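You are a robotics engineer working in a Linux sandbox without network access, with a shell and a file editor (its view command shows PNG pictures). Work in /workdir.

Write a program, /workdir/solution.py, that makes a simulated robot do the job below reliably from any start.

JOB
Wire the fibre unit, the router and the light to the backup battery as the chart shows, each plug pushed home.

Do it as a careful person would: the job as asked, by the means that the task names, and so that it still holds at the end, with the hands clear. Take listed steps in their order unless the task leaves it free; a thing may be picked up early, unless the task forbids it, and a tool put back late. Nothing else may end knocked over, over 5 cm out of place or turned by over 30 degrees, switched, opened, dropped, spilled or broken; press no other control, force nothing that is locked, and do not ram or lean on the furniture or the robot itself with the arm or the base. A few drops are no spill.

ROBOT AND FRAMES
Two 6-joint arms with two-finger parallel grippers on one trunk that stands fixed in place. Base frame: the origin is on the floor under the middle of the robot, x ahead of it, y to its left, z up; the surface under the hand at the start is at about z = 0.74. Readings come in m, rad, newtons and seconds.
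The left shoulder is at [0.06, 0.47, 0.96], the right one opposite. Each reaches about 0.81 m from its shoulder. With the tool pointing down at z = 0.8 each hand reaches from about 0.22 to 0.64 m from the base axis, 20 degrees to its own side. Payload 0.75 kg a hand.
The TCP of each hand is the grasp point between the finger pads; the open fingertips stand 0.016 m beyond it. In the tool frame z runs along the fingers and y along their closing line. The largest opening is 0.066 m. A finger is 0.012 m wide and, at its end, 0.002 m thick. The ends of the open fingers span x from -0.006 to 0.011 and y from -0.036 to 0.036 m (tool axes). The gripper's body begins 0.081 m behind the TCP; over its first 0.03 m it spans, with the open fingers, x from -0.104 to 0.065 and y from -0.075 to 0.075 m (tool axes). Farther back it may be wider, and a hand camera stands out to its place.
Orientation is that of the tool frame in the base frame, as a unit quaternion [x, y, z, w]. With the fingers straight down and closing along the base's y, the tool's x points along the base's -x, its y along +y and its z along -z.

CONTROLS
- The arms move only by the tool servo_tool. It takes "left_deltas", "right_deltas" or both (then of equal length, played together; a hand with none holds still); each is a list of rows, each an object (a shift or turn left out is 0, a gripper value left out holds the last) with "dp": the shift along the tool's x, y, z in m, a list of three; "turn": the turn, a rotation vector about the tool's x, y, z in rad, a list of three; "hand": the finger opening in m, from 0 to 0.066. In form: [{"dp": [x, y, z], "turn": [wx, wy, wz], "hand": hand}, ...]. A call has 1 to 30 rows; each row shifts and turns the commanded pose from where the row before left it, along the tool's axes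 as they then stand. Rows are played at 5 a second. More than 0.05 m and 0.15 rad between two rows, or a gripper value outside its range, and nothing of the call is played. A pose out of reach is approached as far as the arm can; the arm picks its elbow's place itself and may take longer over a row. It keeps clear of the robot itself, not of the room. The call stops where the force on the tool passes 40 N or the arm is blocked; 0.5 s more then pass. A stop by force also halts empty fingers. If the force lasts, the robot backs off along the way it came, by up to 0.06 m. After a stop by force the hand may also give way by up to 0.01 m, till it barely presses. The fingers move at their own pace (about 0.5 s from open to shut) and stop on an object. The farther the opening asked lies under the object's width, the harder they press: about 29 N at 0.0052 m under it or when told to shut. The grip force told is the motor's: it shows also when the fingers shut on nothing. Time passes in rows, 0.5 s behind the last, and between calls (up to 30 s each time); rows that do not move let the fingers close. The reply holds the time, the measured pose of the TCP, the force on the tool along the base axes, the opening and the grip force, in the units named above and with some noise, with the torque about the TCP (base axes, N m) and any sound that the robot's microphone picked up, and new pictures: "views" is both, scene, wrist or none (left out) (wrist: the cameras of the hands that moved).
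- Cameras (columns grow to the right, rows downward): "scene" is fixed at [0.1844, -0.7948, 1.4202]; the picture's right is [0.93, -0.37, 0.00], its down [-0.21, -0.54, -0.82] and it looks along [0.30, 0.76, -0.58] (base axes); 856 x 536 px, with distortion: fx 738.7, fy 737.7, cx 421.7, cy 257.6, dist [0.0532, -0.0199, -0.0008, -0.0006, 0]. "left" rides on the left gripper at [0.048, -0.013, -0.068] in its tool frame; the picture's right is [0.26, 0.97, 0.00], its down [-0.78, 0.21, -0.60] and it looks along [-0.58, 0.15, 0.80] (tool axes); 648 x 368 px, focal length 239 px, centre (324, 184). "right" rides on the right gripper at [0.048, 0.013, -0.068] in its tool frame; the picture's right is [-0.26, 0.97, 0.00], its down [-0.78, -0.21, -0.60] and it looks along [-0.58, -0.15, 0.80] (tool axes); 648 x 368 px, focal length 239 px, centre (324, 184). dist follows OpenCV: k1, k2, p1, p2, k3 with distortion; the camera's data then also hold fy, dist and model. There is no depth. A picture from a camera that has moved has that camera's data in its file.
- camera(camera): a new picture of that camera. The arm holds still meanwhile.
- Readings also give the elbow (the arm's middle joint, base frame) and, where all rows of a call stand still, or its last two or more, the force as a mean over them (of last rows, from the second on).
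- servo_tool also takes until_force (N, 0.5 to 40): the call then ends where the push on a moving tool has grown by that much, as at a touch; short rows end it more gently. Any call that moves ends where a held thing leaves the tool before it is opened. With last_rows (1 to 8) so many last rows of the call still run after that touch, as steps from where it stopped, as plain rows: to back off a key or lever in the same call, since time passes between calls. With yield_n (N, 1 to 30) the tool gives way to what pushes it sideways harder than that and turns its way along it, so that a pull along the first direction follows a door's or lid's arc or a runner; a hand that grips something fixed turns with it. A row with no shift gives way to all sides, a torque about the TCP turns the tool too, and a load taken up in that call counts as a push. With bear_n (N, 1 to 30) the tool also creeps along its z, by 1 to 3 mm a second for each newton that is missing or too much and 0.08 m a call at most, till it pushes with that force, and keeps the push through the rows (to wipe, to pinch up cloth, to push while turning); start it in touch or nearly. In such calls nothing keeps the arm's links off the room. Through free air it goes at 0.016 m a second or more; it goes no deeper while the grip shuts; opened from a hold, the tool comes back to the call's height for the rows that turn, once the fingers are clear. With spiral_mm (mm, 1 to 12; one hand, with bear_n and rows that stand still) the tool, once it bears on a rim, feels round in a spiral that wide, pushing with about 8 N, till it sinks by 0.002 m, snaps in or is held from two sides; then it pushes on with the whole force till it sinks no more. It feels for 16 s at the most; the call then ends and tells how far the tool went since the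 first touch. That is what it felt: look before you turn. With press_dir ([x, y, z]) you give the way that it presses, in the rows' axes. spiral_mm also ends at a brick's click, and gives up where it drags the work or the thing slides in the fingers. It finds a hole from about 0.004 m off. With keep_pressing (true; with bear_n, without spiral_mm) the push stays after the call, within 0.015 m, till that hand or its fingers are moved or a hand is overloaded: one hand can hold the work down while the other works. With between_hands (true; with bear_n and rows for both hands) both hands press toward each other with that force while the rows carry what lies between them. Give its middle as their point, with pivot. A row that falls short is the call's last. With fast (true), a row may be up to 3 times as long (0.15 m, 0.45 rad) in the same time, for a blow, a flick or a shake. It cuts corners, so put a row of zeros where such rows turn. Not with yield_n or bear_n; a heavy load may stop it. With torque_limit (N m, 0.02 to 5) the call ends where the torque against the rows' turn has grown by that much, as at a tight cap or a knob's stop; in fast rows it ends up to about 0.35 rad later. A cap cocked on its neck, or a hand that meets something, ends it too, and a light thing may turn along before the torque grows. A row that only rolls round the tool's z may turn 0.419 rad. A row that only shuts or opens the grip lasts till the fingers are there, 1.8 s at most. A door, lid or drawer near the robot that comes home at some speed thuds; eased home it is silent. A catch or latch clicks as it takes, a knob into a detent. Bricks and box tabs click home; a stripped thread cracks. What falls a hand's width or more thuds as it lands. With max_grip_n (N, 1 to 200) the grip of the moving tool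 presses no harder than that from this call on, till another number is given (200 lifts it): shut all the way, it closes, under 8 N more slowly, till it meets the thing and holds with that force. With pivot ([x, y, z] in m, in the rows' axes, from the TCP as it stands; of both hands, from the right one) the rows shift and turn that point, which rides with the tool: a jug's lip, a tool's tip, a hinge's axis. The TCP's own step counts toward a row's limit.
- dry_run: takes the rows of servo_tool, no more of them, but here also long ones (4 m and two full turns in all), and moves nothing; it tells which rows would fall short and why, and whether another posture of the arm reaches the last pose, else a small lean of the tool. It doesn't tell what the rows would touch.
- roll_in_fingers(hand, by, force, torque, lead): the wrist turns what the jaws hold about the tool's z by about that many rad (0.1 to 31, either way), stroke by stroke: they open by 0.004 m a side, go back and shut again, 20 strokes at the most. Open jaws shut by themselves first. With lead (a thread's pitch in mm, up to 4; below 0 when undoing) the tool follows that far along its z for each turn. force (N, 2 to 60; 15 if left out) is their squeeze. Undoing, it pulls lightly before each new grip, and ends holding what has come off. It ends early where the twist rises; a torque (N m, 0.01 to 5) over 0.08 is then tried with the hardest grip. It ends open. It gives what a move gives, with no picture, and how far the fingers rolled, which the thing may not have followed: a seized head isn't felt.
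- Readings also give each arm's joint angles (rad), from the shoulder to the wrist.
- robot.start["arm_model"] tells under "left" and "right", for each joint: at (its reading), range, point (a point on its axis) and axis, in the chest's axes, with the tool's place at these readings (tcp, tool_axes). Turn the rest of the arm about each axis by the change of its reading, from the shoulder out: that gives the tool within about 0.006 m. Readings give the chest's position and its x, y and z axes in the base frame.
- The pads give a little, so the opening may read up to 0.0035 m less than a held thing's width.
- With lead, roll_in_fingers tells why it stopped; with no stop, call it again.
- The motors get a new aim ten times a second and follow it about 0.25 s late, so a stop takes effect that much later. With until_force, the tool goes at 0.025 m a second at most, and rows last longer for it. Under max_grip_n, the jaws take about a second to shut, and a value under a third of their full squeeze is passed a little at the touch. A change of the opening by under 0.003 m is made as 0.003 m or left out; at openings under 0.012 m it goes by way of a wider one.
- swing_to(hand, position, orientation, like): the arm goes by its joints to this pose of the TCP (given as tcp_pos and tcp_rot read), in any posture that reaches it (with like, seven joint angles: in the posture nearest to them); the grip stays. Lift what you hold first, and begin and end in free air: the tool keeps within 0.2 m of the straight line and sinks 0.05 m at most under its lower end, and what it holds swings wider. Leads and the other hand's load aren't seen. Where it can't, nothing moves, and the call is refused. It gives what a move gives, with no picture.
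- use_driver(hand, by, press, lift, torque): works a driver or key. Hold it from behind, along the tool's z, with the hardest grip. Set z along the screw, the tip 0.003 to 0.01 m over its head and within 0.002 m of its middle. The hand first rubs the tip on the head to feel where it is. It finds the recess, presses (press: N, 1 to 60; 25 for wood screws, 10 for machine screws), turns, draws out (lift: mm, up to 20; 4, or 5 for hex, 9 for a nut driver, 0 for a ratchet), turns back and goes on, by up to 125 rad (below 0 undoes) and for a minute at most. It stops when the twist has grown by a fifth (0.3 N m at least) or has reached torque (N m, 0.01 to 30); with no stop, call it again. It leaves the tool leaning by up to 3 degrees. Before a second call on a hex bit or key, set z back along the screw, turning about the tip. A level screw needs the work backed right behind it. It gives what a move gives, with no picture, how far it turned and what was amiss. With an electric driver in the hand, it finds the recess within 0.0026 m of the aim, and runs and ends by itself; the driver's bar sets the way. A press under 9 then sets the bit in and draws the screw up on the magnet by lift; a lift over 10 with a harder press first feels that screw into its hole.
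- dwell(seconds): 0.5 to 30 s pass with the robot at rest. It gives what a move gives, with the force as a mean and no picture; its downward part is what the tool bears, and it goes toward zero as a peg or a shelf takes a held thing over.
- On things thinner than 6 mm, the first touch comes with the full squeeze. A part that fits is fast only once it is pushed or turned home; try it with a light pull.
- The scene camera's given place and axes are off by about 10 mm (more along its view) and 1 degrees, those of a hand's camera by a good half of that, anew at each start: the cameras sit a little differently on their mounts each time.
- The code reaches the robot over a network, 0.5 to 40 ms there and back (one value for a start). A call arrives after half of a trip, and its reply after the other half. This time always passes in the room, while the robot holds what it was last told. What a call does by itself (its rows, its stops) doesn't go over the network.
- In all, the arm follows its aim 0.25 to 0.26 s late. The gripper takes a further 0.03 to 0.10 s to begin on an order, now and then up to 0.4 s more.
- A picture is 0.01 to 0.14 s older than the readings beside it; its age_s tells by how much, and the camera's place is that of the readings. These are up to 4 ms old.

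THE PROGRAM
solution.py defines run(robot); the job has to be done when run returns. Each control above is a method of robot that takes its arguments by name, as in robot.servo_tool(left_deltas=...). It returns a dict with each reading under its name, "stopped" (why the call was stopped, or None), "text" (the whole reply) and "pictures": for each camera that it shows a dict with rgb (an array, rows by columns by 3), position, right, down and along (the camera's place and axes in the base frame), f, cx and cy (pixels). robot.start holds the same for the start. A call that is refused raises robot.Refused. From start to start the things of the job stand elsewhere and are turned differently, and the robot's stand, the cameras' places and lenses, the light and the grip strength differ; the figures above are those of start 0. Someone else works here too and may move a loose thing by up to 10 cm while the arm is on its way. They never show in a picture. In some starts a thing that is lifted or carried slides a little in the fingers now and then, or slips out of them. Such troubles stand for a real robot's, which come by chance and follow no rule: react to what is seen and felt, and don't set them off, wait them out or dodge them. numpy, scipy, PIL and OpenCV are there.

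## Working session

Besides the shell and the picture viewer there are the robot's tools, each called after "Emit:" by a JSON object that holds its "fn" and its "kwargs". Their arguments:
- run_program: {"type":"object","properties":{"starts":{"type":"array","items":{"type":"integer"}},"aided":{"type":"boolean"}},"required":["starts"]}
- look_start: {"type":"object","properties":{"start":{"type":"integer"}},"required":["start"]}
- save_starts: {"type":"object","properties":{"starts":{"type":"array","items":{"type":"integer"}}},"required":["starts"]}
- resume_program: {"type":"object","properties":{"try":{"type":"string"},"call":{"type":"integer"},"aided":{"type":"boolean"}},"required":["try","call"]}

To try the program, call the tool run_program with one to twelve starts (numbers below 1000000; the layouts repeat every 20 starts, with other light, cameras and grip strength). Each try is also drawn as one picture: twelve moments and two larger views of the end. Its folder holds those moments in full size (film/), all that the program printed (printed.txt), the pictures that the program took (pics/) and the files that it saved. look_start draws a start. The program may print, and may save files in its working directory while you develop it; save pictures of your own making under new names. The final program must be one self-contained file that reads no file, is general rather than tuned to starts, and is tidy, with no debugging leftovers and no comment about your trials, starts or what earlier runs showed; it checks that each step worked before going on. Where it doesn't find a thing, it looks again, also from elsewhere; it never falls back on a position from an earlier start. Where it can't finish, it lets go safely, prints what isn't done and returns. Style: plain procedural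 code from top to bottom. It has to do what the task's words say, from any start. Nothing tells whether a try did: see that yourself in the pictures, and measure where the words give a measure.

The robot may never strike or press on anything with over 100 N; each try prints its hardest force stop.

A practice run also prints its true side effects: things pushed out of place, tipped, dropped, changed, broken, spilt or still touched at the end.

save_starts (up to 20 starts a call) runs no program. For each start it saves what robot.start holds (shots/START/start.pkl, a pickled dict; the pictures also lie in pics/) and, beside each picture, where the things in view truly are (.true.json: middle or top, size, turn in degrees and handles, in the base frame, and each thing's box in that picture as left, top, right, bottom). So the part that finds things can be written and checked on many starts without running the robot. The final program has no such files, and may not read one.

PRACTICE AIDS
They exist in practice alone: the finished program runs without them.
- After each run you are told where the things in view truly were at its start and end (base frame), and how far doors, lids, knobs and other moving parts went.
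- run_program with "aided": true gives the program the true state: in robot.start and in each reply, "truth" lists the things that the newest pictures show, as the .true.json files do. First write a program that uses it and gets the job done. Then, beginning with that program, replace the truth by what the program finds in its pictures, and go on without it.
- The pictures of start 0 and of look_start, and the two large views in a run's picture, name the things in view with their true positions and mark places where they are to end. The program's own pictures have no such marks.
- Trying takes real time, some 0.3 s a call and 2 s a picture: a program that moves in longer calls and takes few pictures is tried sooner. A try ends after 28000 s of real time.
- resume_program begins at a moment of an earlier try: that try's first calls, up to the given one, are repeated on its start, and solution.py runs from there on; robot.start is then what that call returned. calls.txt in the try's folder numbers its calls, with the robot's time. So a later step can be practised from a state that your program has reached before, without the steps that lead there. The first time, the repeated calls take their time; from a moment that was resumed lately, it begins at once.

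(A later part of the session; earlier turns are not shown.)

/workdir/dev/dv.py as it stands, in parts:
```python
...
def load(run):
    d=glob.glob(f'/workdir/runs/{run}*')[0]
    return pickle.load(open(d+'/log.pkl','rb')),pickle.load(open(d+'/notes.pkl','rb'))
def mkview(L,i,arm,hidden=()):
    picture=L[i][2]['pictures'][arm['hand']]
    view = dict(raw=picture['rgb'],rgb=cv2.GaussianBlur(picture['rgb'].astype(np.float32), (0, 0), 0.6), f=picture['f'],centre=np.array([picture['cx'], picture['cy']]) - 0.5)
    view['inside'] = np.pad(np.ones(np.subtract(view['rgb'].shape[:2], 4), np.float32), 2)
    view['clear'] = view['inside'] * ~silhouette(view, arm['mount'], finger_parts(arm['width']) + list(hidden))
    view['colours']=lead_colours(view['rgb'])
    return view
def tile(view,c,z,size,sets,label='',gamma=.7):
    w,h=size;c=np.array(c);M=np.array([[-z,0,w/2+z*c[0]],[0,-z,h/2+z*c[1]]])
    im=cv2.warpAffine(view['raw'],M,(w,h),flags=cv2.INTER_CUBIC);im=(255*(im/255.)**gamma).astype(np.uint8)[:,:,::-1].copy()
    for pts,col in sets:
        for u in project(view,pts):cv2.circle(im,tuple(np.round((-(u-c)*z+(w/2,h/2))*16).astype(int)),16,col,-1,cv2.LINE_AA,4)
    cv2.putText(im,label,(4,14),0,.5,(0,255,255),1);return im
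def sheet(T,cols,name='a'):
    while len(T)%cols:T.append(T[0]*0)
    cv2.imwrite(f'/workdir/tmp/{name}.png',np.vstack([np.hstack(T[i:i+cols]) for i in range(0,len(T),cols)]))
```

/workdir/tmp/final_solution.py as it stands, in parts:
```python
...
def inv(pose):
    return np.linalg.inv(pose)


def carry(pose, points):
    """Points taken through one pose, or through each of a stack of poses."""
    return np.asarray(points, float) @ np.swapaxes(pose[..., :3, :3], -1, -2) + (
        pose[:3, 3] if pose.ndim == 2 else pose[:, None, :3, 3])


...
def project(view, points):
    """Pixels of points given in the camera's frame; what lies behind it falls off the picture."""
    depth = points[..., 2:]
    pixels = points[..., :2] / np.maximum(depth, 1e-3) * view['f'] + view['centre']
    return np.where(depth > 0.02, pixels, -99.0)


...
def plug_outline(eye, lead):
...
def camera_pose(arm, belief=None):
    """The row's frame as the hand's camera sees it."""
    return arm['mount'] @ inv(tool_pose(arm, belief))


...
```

```bash
cd /workdir/dev; python3 - <<'E'
exec(open("dv.py").read())
L,N=load('019_start211');T=[]
for n in N:
    if n['kind'] in('held','plug') and (155<=n['index']<=180 or 311<=n['index']<=336):
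        arm=n['arm'];v=mkview(L,n['index'],arm)
        Q=arm['mount']@n['held'] if n['kind']=='held' else camera_pose(arm)@n['pose']
        c=project(v,carry(Q,[(-.012,0,0)]))[0]
        tr=[t for t in L[n['index']][2].get('truth',[]) if 'plug' in t['name'] and 'white' in t['name']]
        print(n['index'],n['kind'],[(t['centre'],t.get('tilt'),t['foot_top_z']) for t in tr if t['centre'][1]>-.2])
        T.append(tile(v,c,2.2,(300,330),[(carry(Q,plug_outline(inv(Q)[:3,3],'white')[:,:3]),(0,0,255))],f"{n['index']} {n['kind']}"))
sheet(T,6)
E
```

```text
155 plug [([0.376, -0.025, 0.749], 82, [0.739, 0.759])]
157 plug [([0.376, -0.025, 0.749], 82, [0.739, 0.759])]
162 held [([0.377, -0.025, 0.792], 80, [0.781, 0.803])]
166 held [([0.448, -0.135, 0.781], 81, [0.771, 0.791])]
168 held [([0.467, -0.136, 0.776], 81, [0.766, 0.787])]
179 held [([0.482, -0.134, 0.776], 80, [0.766, 0.787])]
311 plug [([0.376, -0.026, 0.75], 77, [0.738, 0.761])]
313 plug [([0.376, -0.026, 0.75], 77, [0.738, 0.761])]
318 held [([0.372, -0.027, 0.792], 77, [0.78, 0.804])]
322 held [([0.451, -0.135, 0.782], 77, [0.771, 0.794])]
324 held [([0.471, -0.135, 0.777], 77, [0.765, 0.789])]
336 held [([0.482, -0.136, 0.774], 76, [0.761, 0.786])]
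```

View /workdir/tmp/a.png

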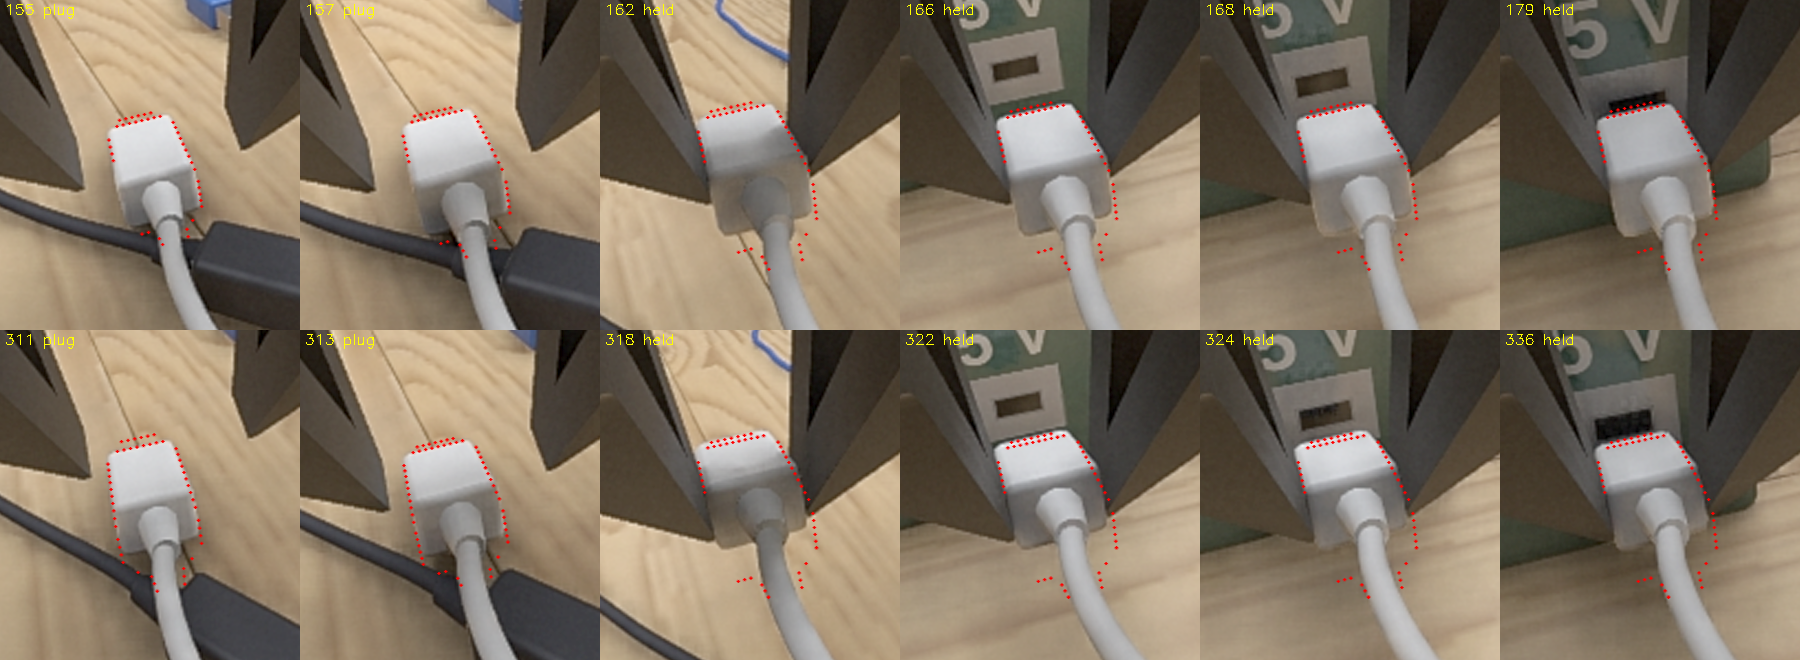

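```bash
cd /workdir; md5sum solution.py
```

```text
7d69a08bdf14f44bb5871ac547f2da50  solution.py
```

Emit:
{"fn": "run_program", "kwargs": {"starts": [220,227,231,236,233,221,251,256,240,247], "aided": false}}

```text
start 220: the program ran to its end; ended at 1035 s after 614 calls; force stops 0; side effects: none; picture: runs/020_start220/film.png
truly, at the start (base frame, m): blue lead middle [0.396, 0.12, 0.743]; blue plug middle [0.381, 0.257, 0.746], turned 6.0 degrees; blue plug middle [0.411, -0.016, 0.746], turned -174.0 degrees; black lead middle [0.436, -0.028, 0.743]; black plug middle [0.468, 0.114, 0.746], turned -12.0 degrees; black plug middle [0.405, -0.171, 0.746], turned 168.0 degrees; red lead middle [0.337, 0.008, 0.742]; red plug middle [0.289, 0.26, 0.746], turned 11.0 degrees; red plug middle [0.384, -0.243, 0.746], turned -169.0 degrees; white lead middle [0.44, -0.108, 0.744]; white plug middle [0.439, 0.037, 0.747], turned 6.0 degrees; white plug middle [0.427, -0.253, 0.746], turned 173.0 degrees; wiring chart middle [0.77, -0.206, 0.873], turned -80.0 degrees
truly, at the end (base frame, m): blue lead middle [0.417, 0.145, 0.769]; blue plug middle [0.492, 0.197, 0.777], turned -90.0 degrees; blue plug middle [0.492, 0.099, 0.776], turned -90.0 degrees; black lead middle [0.413, -0.021, 0.766]; black plug middle [0.491, 0.031, 0.776], turned -91.0 degrees; black plug middle [0.49, -0.074, 0.776], turned -90.0 degrees; red lead middle [0.409, 0.05, 0.754]; red plug middle [0.49, 0.252, 0.776], turned -87.0 degrees; white lead middle [0.414, -0.246, 0.769]; white plug middle [0.49, -0.186, 0.776], turned -90.0 degrees; white plug middle [0.49, -0.3, 0.776], turned -91.0 degrees
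All eight plugs are home.

start 227: the program ran to its end; ended at 943 s after 552 calls; force stops 0; side effects: none; picture: runs/020_start227/film.png
truly, at the start (base frame, m): blue lead middle [0.387, 0.197, 0.743]; blue plug middle [0.362, 0.333, 0.746], turned 10.0 degrees; blue plug middle [0.417, 0.064, 0.746], turned -167.0 degrees; black lead middle [0.401, 0.011, 0.743]; black plug middle [0.405, 0.156, 0.747], turned -8.0 degrees; black plug middle [0.406, -0.135, 0.746], turned -179.0 degrees; red lead middle [0.342, -0.073, 0.743]; red plug middle [0.34, 0.183, 0.746], turned -6.0 degrees; red plug middle [0.364, -0.327, 0.746], turned -177.0 degrees; white lead middle [0.348, -0.073, 0.744]; white plug middle [0.366, 0.071, 0.746], turned -9.0 degrees; white plug middle [0.354, -0.216, 0.75], turned -170.0 degrees; wiring chart middle [0.729, -0.218, 0.873], turned -96.0 degrees
truly, at the end (base frame, m): blue lead middle [0.417, 0.195, 0.769]; blue plug middle [0.492, 0.247, 0.776], turned -89.0 degrees; blue plug middle [0.492, 0.149, 0.776], turned -91.0 degrees; black lead middle [0.413, 0.025, 0.769]; black plug middle [0.49, 0.081, 0.776], turned -90.0 degrees; black plug middle [0.49, -0.024, 0.776], turned -91.0 degrees; red lead middle [0.406, 0.106, 0.753]; red plug middle [0.49, 0.302, 0.776], turned -87.0 degrees; red plug middle [0.49, -0.08, 0.776], turned -91.0 degrees; white lead middle [0.414, -0.196, 0.767]; white plug middle [0.49, -0.136, 0.777], turned -90.0 degrees
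All eight plugs are home.

start 231: the program ran to its end; ended at 881 s after 579 calls; force stops 0; side effects: none; picture: runs/020_start231/film.png
truly, at the start (base frame, m): blue lead middle [0.442, 0.199, 0.743]; blue plug middle [0.445, 0.337, 0.746], turned -1.0 degrees; blue plug middle [0.438, 0.062, 0.746], turned 179.0 degrees; black lead middle [0.47, 0.012, 0.743]; black plug middle [0.465, 0.158, 0.746], turned 2.0 degrees; black plug middle [0.475, -0.134, 0.746], turned -178.0 degrees; red lead middle [0.318, 0.011, 0.742]; red plug middle [0.348, 0.265, 0.746], turned -7.0 degrees; red plug middle [0.288, -0.243, 0.746], turned 173.0 degrees; white lead middle [0.44, -0.152, 0.743]; white plug middle [0.48, -0.012, 0.747], turned -17.0 degrees; white plug middle [0.402, -0.292, 0.746], turned 164.0 degrees
truly, at the end (base frame, m): blue lead middle [0.417, 0.196, 0.766]; blue plug middle [0.492, 0.248, 0.775], turned -91.0 degrees; blue plug middle [0.492, 0.149, 0.776], turned -89.0 degrees; black lead middle [0.413, 0.022, 0.767]; black plug middle [0.49, 0.08, 0.776], turned -88.0 degrees; black plug middle [0.491, -0.024, 0.776], turned -89.0 degrees; red lead middle [0.405, 0.112, 0.755]; red plug middle [0.49, 0.303, 0.776], turned -90.0 degrees; red plug middle [0.49, -0.079, 0.776], turned -92.0 degrees; white lead middle [0.413, -0.194, 0.768]; white plug middle [0.489, -0.136, 0.777], turned -90.0 degrees; white plug middle [0.49, -0.25, 0.776], turned -89.0 degrees
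the fingers did not close on the black cable
All eight plugs are home.

start 236: the program ran to its end; ended at 951 s after 566 calls; force stops 0; side effects: none; picture: runs/020_start236/film.png
truly, at the start (base frame, m): blue lead middle [0.478, 0.075, 0.743]; blue plug middle [0.488, 0.212, 0.746], turned -4.0 degrees; blue plug middle [0.468, -0.062, 0.746], turned 176.0 degrees; black lead middle [0.357, -0.124, 0.744]; black plug middle [0.3, 0.008, 0.746], turned 14.0 degrees; black plug middle [0.446, -0.237, 0.746], turned -134.0 degrees; red lead middle [0.388, 0.022, 0.742]; red plug middle [0.429, 0.274, 0.746], turned -8.0 degrees; red plug middle [0.354, -0.231, 0.746], turned -178.0 degrees; white lead middle [0.446, -0.193, 0.745]; white plug middle [0.532, -0.077, 0.746], turned -43.0 degrees; white plug middle [0.389, -0.325, 0.747], turned 165.0 degrees
truly, at the end (base frame, m): blue lead middle [0.468, 0.144, 0.77]; blue plug middle [0.542, 0.197, 0.776], turned -90.0 degrees; blue plug middle [0.542, 0.099, 0.777], turned -90.0 degrees; black lead middle [0.463, -0.025, 0.769]; black plug middle [0.54, 0.031, 0.776], turned -89.0 degrees; black plug middle [0.54, -0.074, 0.777], turned -91.0 degrees; red lead middle [0.455, 0.061, 0.755]; red plug middle [0.541, 0.253, 0.776], turned -89.0 degrees; red plug middle [0.541, -0.13, 0.776], turned -91.0 degrees; white lead middle [0.464, -0.247, 0.766]; white plug middle [0.54, -0.186, 0.776], turned -91.0 degrees; white plug middle [0.54, -0.3, 0.776], turned -91.0 degrees
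All eight plugs are home.

start 233: the program ran to its end; ended at 803 s after 497 calls; force stops 0; side effects: none; picture: runs/020_start233/film.png
truly, at the start (base frame, m): blue lead middle [0.472, 0.161, 0.743]; blue plug middle [0.448, 0.296, 0.746], turned 8.0 degrees; blue plug middle [0.508, 0.028, 0.746], turned -161.0 degrees; black lead middle [0.432, -0.084, 0.743]; black plug middle [0.444, 0.061, 0.746], turned -5.0 degrees; black plug middle [0.421, -0.23, 0.746], turned 175.0 degrees; red lead middle [0.392, 0.165, 0.742]; red plug middle [0.426, 0.419, 0.746], turned -9.0 degrees; red plug middle [0.361, -0.089, 0.746], turned 173.0 degrees; white lead middle [0.458, -0.228, 0.743]; white plug middle [0.489, -0.085, 0.746], turned -12.0 degrees; white plug middle [0.428, -0.37, 0.746], turned 168.0 degrees
truly, at the end (base frame, m): blue lead middle [0.468, 0.194, 0.768]; blue plug middle [0.542, 0.247, 0.776], turned -89.0 degrees; blue plug middle [0.542, 0.149, 0.776], turned -90.0 degrees; black lead middle [0.463, 0.028, 0.767]; black plug middle [0.541, 0.081, 0.776], turned -91.0 degrees; black plug middle [0.54, -0.023, 0.776], turned -94.0 degrees; red lead middle [0.454, 0.111, 0.754]; red plug middle [0.54, 0.303, 0.776], turned -89.0 degrees; red plug middle [0.54, -0.08, 0.775], turned -91.0 degrees; white lead middle [0.464, -0.195, 0.767]; white plug middle [0.54, -0.136, 0.776], turned -90.0 degrees; white plug middle [0.54, -0.25, 0.776], turned -91.0 degrees
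All eight plugs are home.

start 221: the program ran to its end; ended at 712 s after 467 calls; force stops 0; side effects: none; picture: runs/020_start221/film.png
truly, at the start (base frame, m): blue lead middle [0.471, 0.06, 0.743]; blue plug middle [0.468, 0.197, 0.746], turned 2.0 degrees; blue plug middle [0.466, -0.078, 0.746], turned 176.0 degrees; black lead middle [0.44, -0.104, 0.743]; black plug middle [0.453, 0.041, 0.746], turned -5.0 degrees; black plug middle [0.424, -0.249, 0.746], turned 174.0 degrees; red lead middle [0.389, 0.066, 0.742]; red plug middle [0.429, 0.319, 0.746], turned -9.0 degrees; red plug middle [0.348, -0.186, 0.746], turned 171.0 degrees; white lead middle [0.465, -0.295, 0.743]; white plug middle [0.494, -0.152, 0.746], turned -11.0 degrees; white plug middle [0.437, -0.437, 0.746], turned 169.0 degrees
truly, at the end (base frame, m): blue lead middle [0.468, 0.144, 0.769]; blue plug middle [0.542, 0.197, 0.776], turned -90.0 degrees; blue plug middle [0.542, 0.099, 0.777], turned -90.0 degrees; black lead middle [0.463, -0.026, 0.767]; black plug middle [0.539, 0.031, 0.776], turned -89.0 degrees; black plug middle [0.541, -0.074, 0.776], turned -89.0 degrees; red lead middle [0.455, 0.062, 0.755]; red plug middle [0.541, 0.253, 0.776], turned -90.0 degrees; red plug middle [0.541, -0.13, 0.776], turned -91.0 degrees; white lead middle [0.464, -0.246, 0.767]; white plug middle [0.54, -0.186, 0.775], turned -91.0 degrees; white plug middle [0.54, -0.3, 0.777], turned -90.0 degrees
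All eight plugs are home.

start 251: the program ran to its end; ended at 903 s after 626 calls; force stops 0; side effects: none; picture: runs/020_start251/film.png
truly, at the start (base frame, m): blue lead middle [0.442, 0.199, 0.743]; blue plug middle [0.445, 0.337, 0.746], turned -1.0 degrees; blue plug middle [0.438, 0.062, 0.746], turned 179.0 degrees; black lead middle [0.47, 0.012, 0.743]; black plug middle [0.465, 0.158, 0.746], turned 2.0 degrees; black plug middle [0.475, -0.134, 0.746], turned -178.0 degrees; red lead middle [0.318, 0.011, 0.742]; red plug middle [0.348, 0.265, 0.746], turned -7.0 degrees; red plug middle [0.287, -0.243, 0.746], turned 173.0 degrees; white lead middle [0.44, -0.152, 0.743]; white plug middle [0.48, -0.012, 0.747], turned -17.0 degrees; white plug middle [0.402, -0.292, 0.746], turned 164.0 degrees
truly, at the end (base frame, m): blue lead middle [0.417, 0.196, 0.766]; blue plug middle [0.492, 0.247, 0.775], turned -91.0 degrees; blue plug middle [0.492, 0.149, 0.776], turned -90.0 degrees; black lead middle [0.412, 0.023, 0.771]; black plug middle [0.489, 0.081, 0.777], turned -89.0 degrees; black plug middle [0.49, -0.024, 0.777], turned -89.0 degrees; red lead middle [0.407, 0.112, 0.755]; red plug middle [0.491, 0.304, 0.776], turned -92.0 degrees; red plug middle [0.49, -0.08, 0.776], turned -91.0 degrees; white lead middle [0.413, -0.195, 0.768]; white plug middle [0.49, -0.136, 0.777], turned -89.0 degrees; white plug middle [0.49, -0.25, 0.776], turned -89.0 degrees
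All eight plugs are home.

start 256: the program ran to its end; ended at 906 s after 543 calls; force stops 0; side effects: none; picture: runs/020_start256/film.png
truly, at the start (base frame, m): blue lead middle [0.478, 0.075, 0.743]; blue plug middle [0.488, 0.212, 0.746], turned -4.0 degrees; blue plug middle [0.468, -0.062, 0.746], turned 176.0 degrees; black lead middle [0.357, -0.124, 0.744]; black plug middle [0.3, 0.008, 0.746], turned 14.0 degrees; black plug middle [0.446, -0.237, 0.746], turned -134.0 degrees; red lead middle [0.388, 0.022, 0.742]; red plug middle [0.428, 0.274, 0.746], turned -8.0 degrees; red plug middle [0.354, -0.23, 0.746], turned -178.0 degrees; white lead middle [0.446, -0.193, 0.745]; white plug middle [0.532, -0.077, 0.746], turned -43.0 degrees; white plug middle [0.389, -0.325, 0.747], turned 165.0 degrees
truly, at the end (base frame, m): blue lead middle [0.467, 0.145, 0.769]; blue plug middle [0.541, 0.198, 0.776], turned -92.0 degrees; blue plug middle [0.542, 0.099, 0.776], turned -90.0 degrees; black lead middle [0.463, -0.025, 0.768]; black plug middle [0.54, 0.031, 0.777], turned -91.0 degrees; black plug middle [0.541, -0.074, 0.776], turned -89.0 degrees; red lead middle [0.455, 0.062, 0.755]; red plug middle [0.541, 0.253, 0.776], turned -90.0 degrees; red plug middle [0.54, -0.129, 0.776], turned -92.0 degrees; white lead middle [0.464, -0.247, 0.766]; white plug middle [0.541, -0.186, 0.776], turned -90.0 degrees
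All eight plugs are home.

start 240: the program ran to its end; ended at 1068 s after 626 calls; force stops 0; side effects: none; picture: runs/020_start240/film.png
truly, at the start (base frame, m): blue lead middle [0.396, 0.12, 0.743]; blue plug middle [0.381, 0.257, 0.746], turned 6.0 degrees; blue plug middle [0.411, -0.016, 0.746], turned -174.0 degrees; black lead middle [0.436, -0.028, 0.743]; black plug middle [0.468, 0.114, 0.746], turned -12.0 degrees; black plug middle [0.405, -0.171, 0.746], turned 168.0 degrees; red lead middle [0.337, 0.008, 0.742]; red plug middle [0.289, 0.26, 0.746], turned 11.0 degrees; red plug middle [0.384, -0.243, 0.746], turned -169.0 degrees; white lead middle [0.44, -0.108, 0.744]; white plug middle [0.439, 0.037, 0.747], turned 6.0 degrees; white plug middle [0.427, -0.253, 0.746], turned 173.0 degrees
truly, at the end (base frame, m): blue lead middle [0.418, 0.145, 0.769]; blue plug middle [0.492, 0.197, 0.776], turned -90.0 degrees; blue plug middle [0.492, 0.099, 0.776], turned -90.0 degrees; black lead middle [0.413, -0.023, 0.766]; black plug middle [0.49, 0.031, 0.776], turned -89.0 degrees; black plug middle [0.49, -0.074, 0.776], turned -90.0 degrees; red lead middle [0.408, 0.053, 0.754]; red plug middle [0.491, 0.252, 0.776], turned -88.0 degrees; red plug middle [0.491, -0.13, 0.776], turned -91.0 degrees; white lead middle [0.414, -0.245, 0.766]; white plug middle [0.49, -0.186, 0.776], turned -90.0 degrees; white plug middle [0.49, -0.3, 0.776], turned -92.0 degrees
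All eight plugs are home.

start 247: the program ran to its end; ended at 1054 s after 609 calls; force stops 0; side effects: none; picture: runs/020_start247/film.png
truly, at the start (base frame, m): blue lead middle [0.387, 0.198, 0.743]; blue plug middle [0.362, 0.333, 0.746], turned 10.0 degrees; blue plug middle [0.417, 0.064, 0.746], turned -167.0 degrees; black lead middle [0.401, 0.011, 0.743]; black plug middle [0.405, 0.156, 0.747], turned -8.0 degrees; black plug middle [0.406, -0.135, 0.746], turned -179.0 degrees; red lead middle [0.342, -0.073, 0.743]; red plug middle [0.34, 0.183, 0.746], turned -6.0 degrees; red plug middle [0.364, -0.327, 0.746], turned -177.0 degrees; white lead middle [0.348, -0.073, 0.744]; white plug middle [0.366, 0.071, 0.746], turned -9.0 degrees; white plug middle [0.354, -0.216, 0.75], turned -170.0 degrees; wiring chart middle [0.729, -0.218, 0.873], turned -96.0 degrees
truly, at the end (base frame, m): blue lead middle [0.417, 0.195, 0.769]; blue plug middle [0.492, 0.247, 0.776], turned -90.0 degrees; blue plug middle [0.492, 0.149, 0.776], turned -89.0 degrees; black lead middle [0.413, 0.025, 0.769]; black plug middle [0.49, 0.081, 0.776], turned -90.0 degrees; black plug middle [0.491, -0.024, 0.777], turned -90.0 degrees; red plug middle [0.491, 0.303, 0.776], turned -89.0 degrees; red plug middle [0.491, -0.079, 0.776], turned -91.0 degrees; white lead middle [0.414, -0.197, 0.767]; white plug middle [0.49, -0.136, 0.776], turned -90.0 degrees; white plug middle [0.49, -0.25, 0.776], turned -90.0 degrees
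All eight plugs are home.
```

```bash
cd /workdir; md5sum solution.py runs/020_start247/solution.py
python3 - <<'E'
import glob,cv2,numpy as np,json
rows=[]
for d in ('220','227','256'):
    T=[]
    for p in sorted(glob.glob(f'/workdir/runs/020_start{d}/pics/*right*.png'))[-5:]:
        im=cv2.imread(p)[::-1,::-1][100:320,210:440]
        im=cv2.resize(im,None,fx=1.35,fy=1.35,interpolation=cv2.INTER_CUBIC); im=(255*(im/255.)**.75).astype(np.uint8)
        cv2.putText(im,d+' '+p.split('/')[-1][:3],(4,16),0,.55,(0,255,255),2);T.append(im)
    rows.append(np.hstack(T))
cv2.imwrite('/workdir/tmp/a.png',np.vstack(rows))
# runs of consecutive hand pictures taken from nearly one place = repeated aims at a socket
for d in sorted(glob.glob('/workdir/runs/01[78]_start*')+glob.glob('/workdir/runs/020_start*')):
    P=[]
    for p in sorted(glob.glob(d+'/pics/*.json')):
        j=json.load(open(p)); 
        if 'scene' not in p and 'position' in j: P.append(np.array(j['position']))
    runs=[];k=0
    while k<len(P):
        e=k
        while e+1<len(P) and np.linalg.norm(P[e+1]-P[k])<0.05 and P[e+1][2]<0.89: e+=1
        if e-k+1>=5: runs.append((e-k+1,P[k].round(2).tolist()))
        k=e+1
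    if runs: print(d[-3:],runs)
E
```

```text
7d69a08bdf14f44bb5871ac547f2da50  solution.py
7d69a08bdf14f44bb5871ac547f2da50  runs/020_start247/solution.py
200 [(5, [0.37, 0.06, 0.81])]
201 [(5, [0.41, -0.1, 0.82])]
202 [(7, [0.38, -0.17, 0.84]), (5, [0.36, -0.09, 0.81])]
204 [(5, [0.39, -0.1, 0.82])]
208 [(5, [0.41, 0.05, 0.83]), (5, [0.39, -0.05, 0.81])]
209 [(5, [0.34, 0.07, 0.81])]
210 [(5, [0.38, -0.05, 0.82])]
212 [(5, [0.43, -0.04, 0.81])]
214 [(5, [0.37, -0.19, 0.85])]
215 [(5, [0.35, 0.05, 0.81]), (7, [0.38, -0.17, 0.84])]
216 [(5, [0.43, -0.1, 0.82])]
218 [(5, [0.42, -0.06, 0.83])]
220 [(5, [0.37, 0.06, 0.81])]
221 [(5, [0.43, -0.1, 0.82])]
231 [(9, [0.4, -0.11, 0.84])]
233 [(5, [0.42, -0.06, 0.83])]
236 [(5, [0.43, -0.1, 0.82])]
240 [(5, [0.37, 0.05, 0.81])]
251 [(16, [0.38, -0.11, 0.83]), (6, [0.39, 0.26, 0.81])]
```

View /workdir/tmp/a.png

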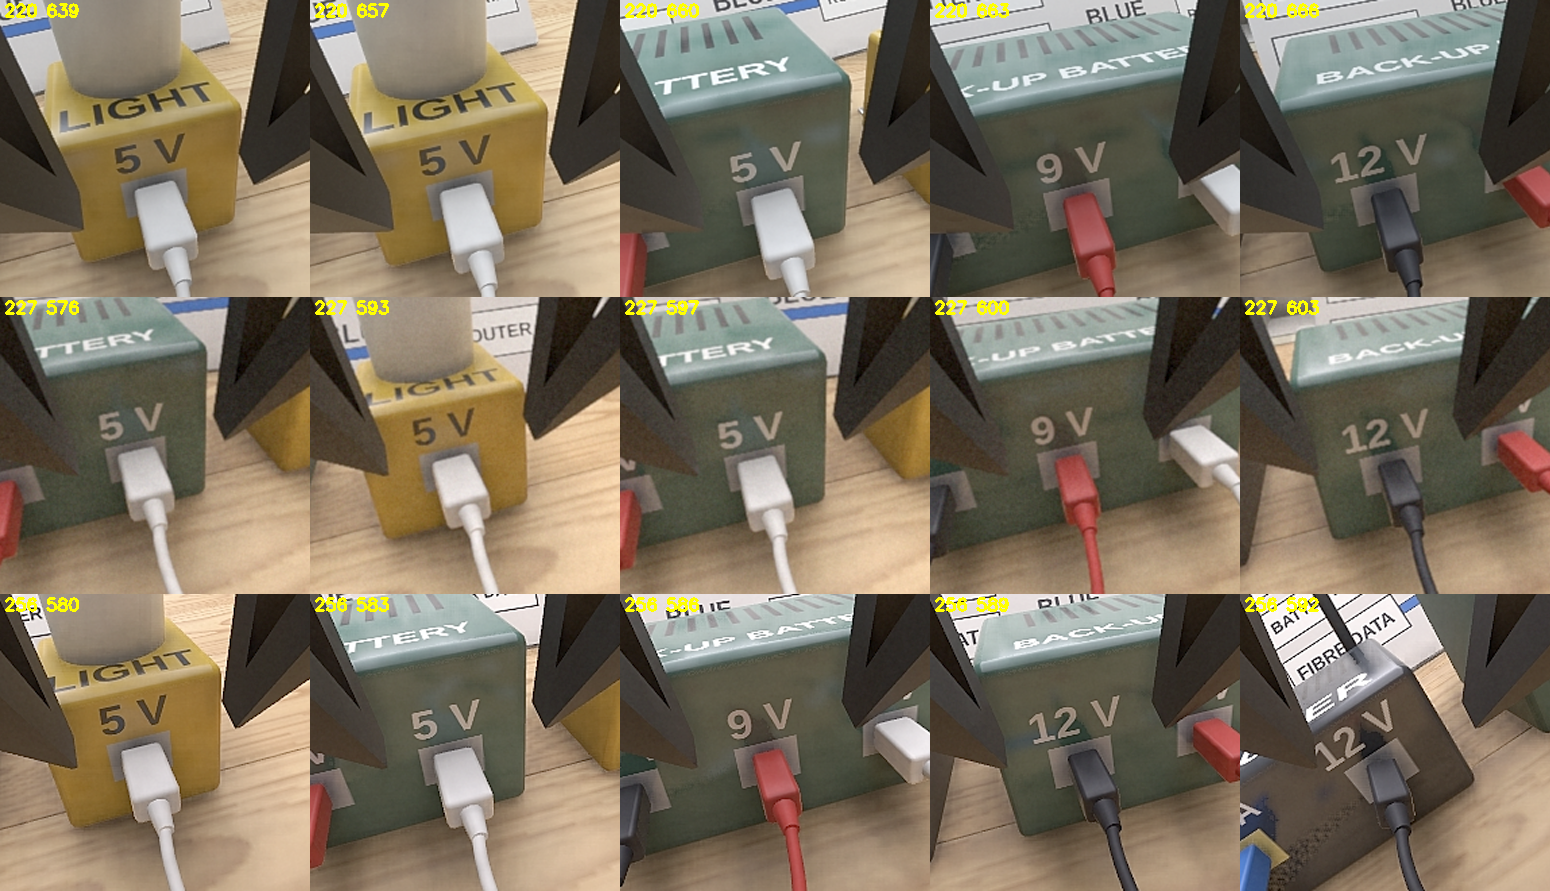

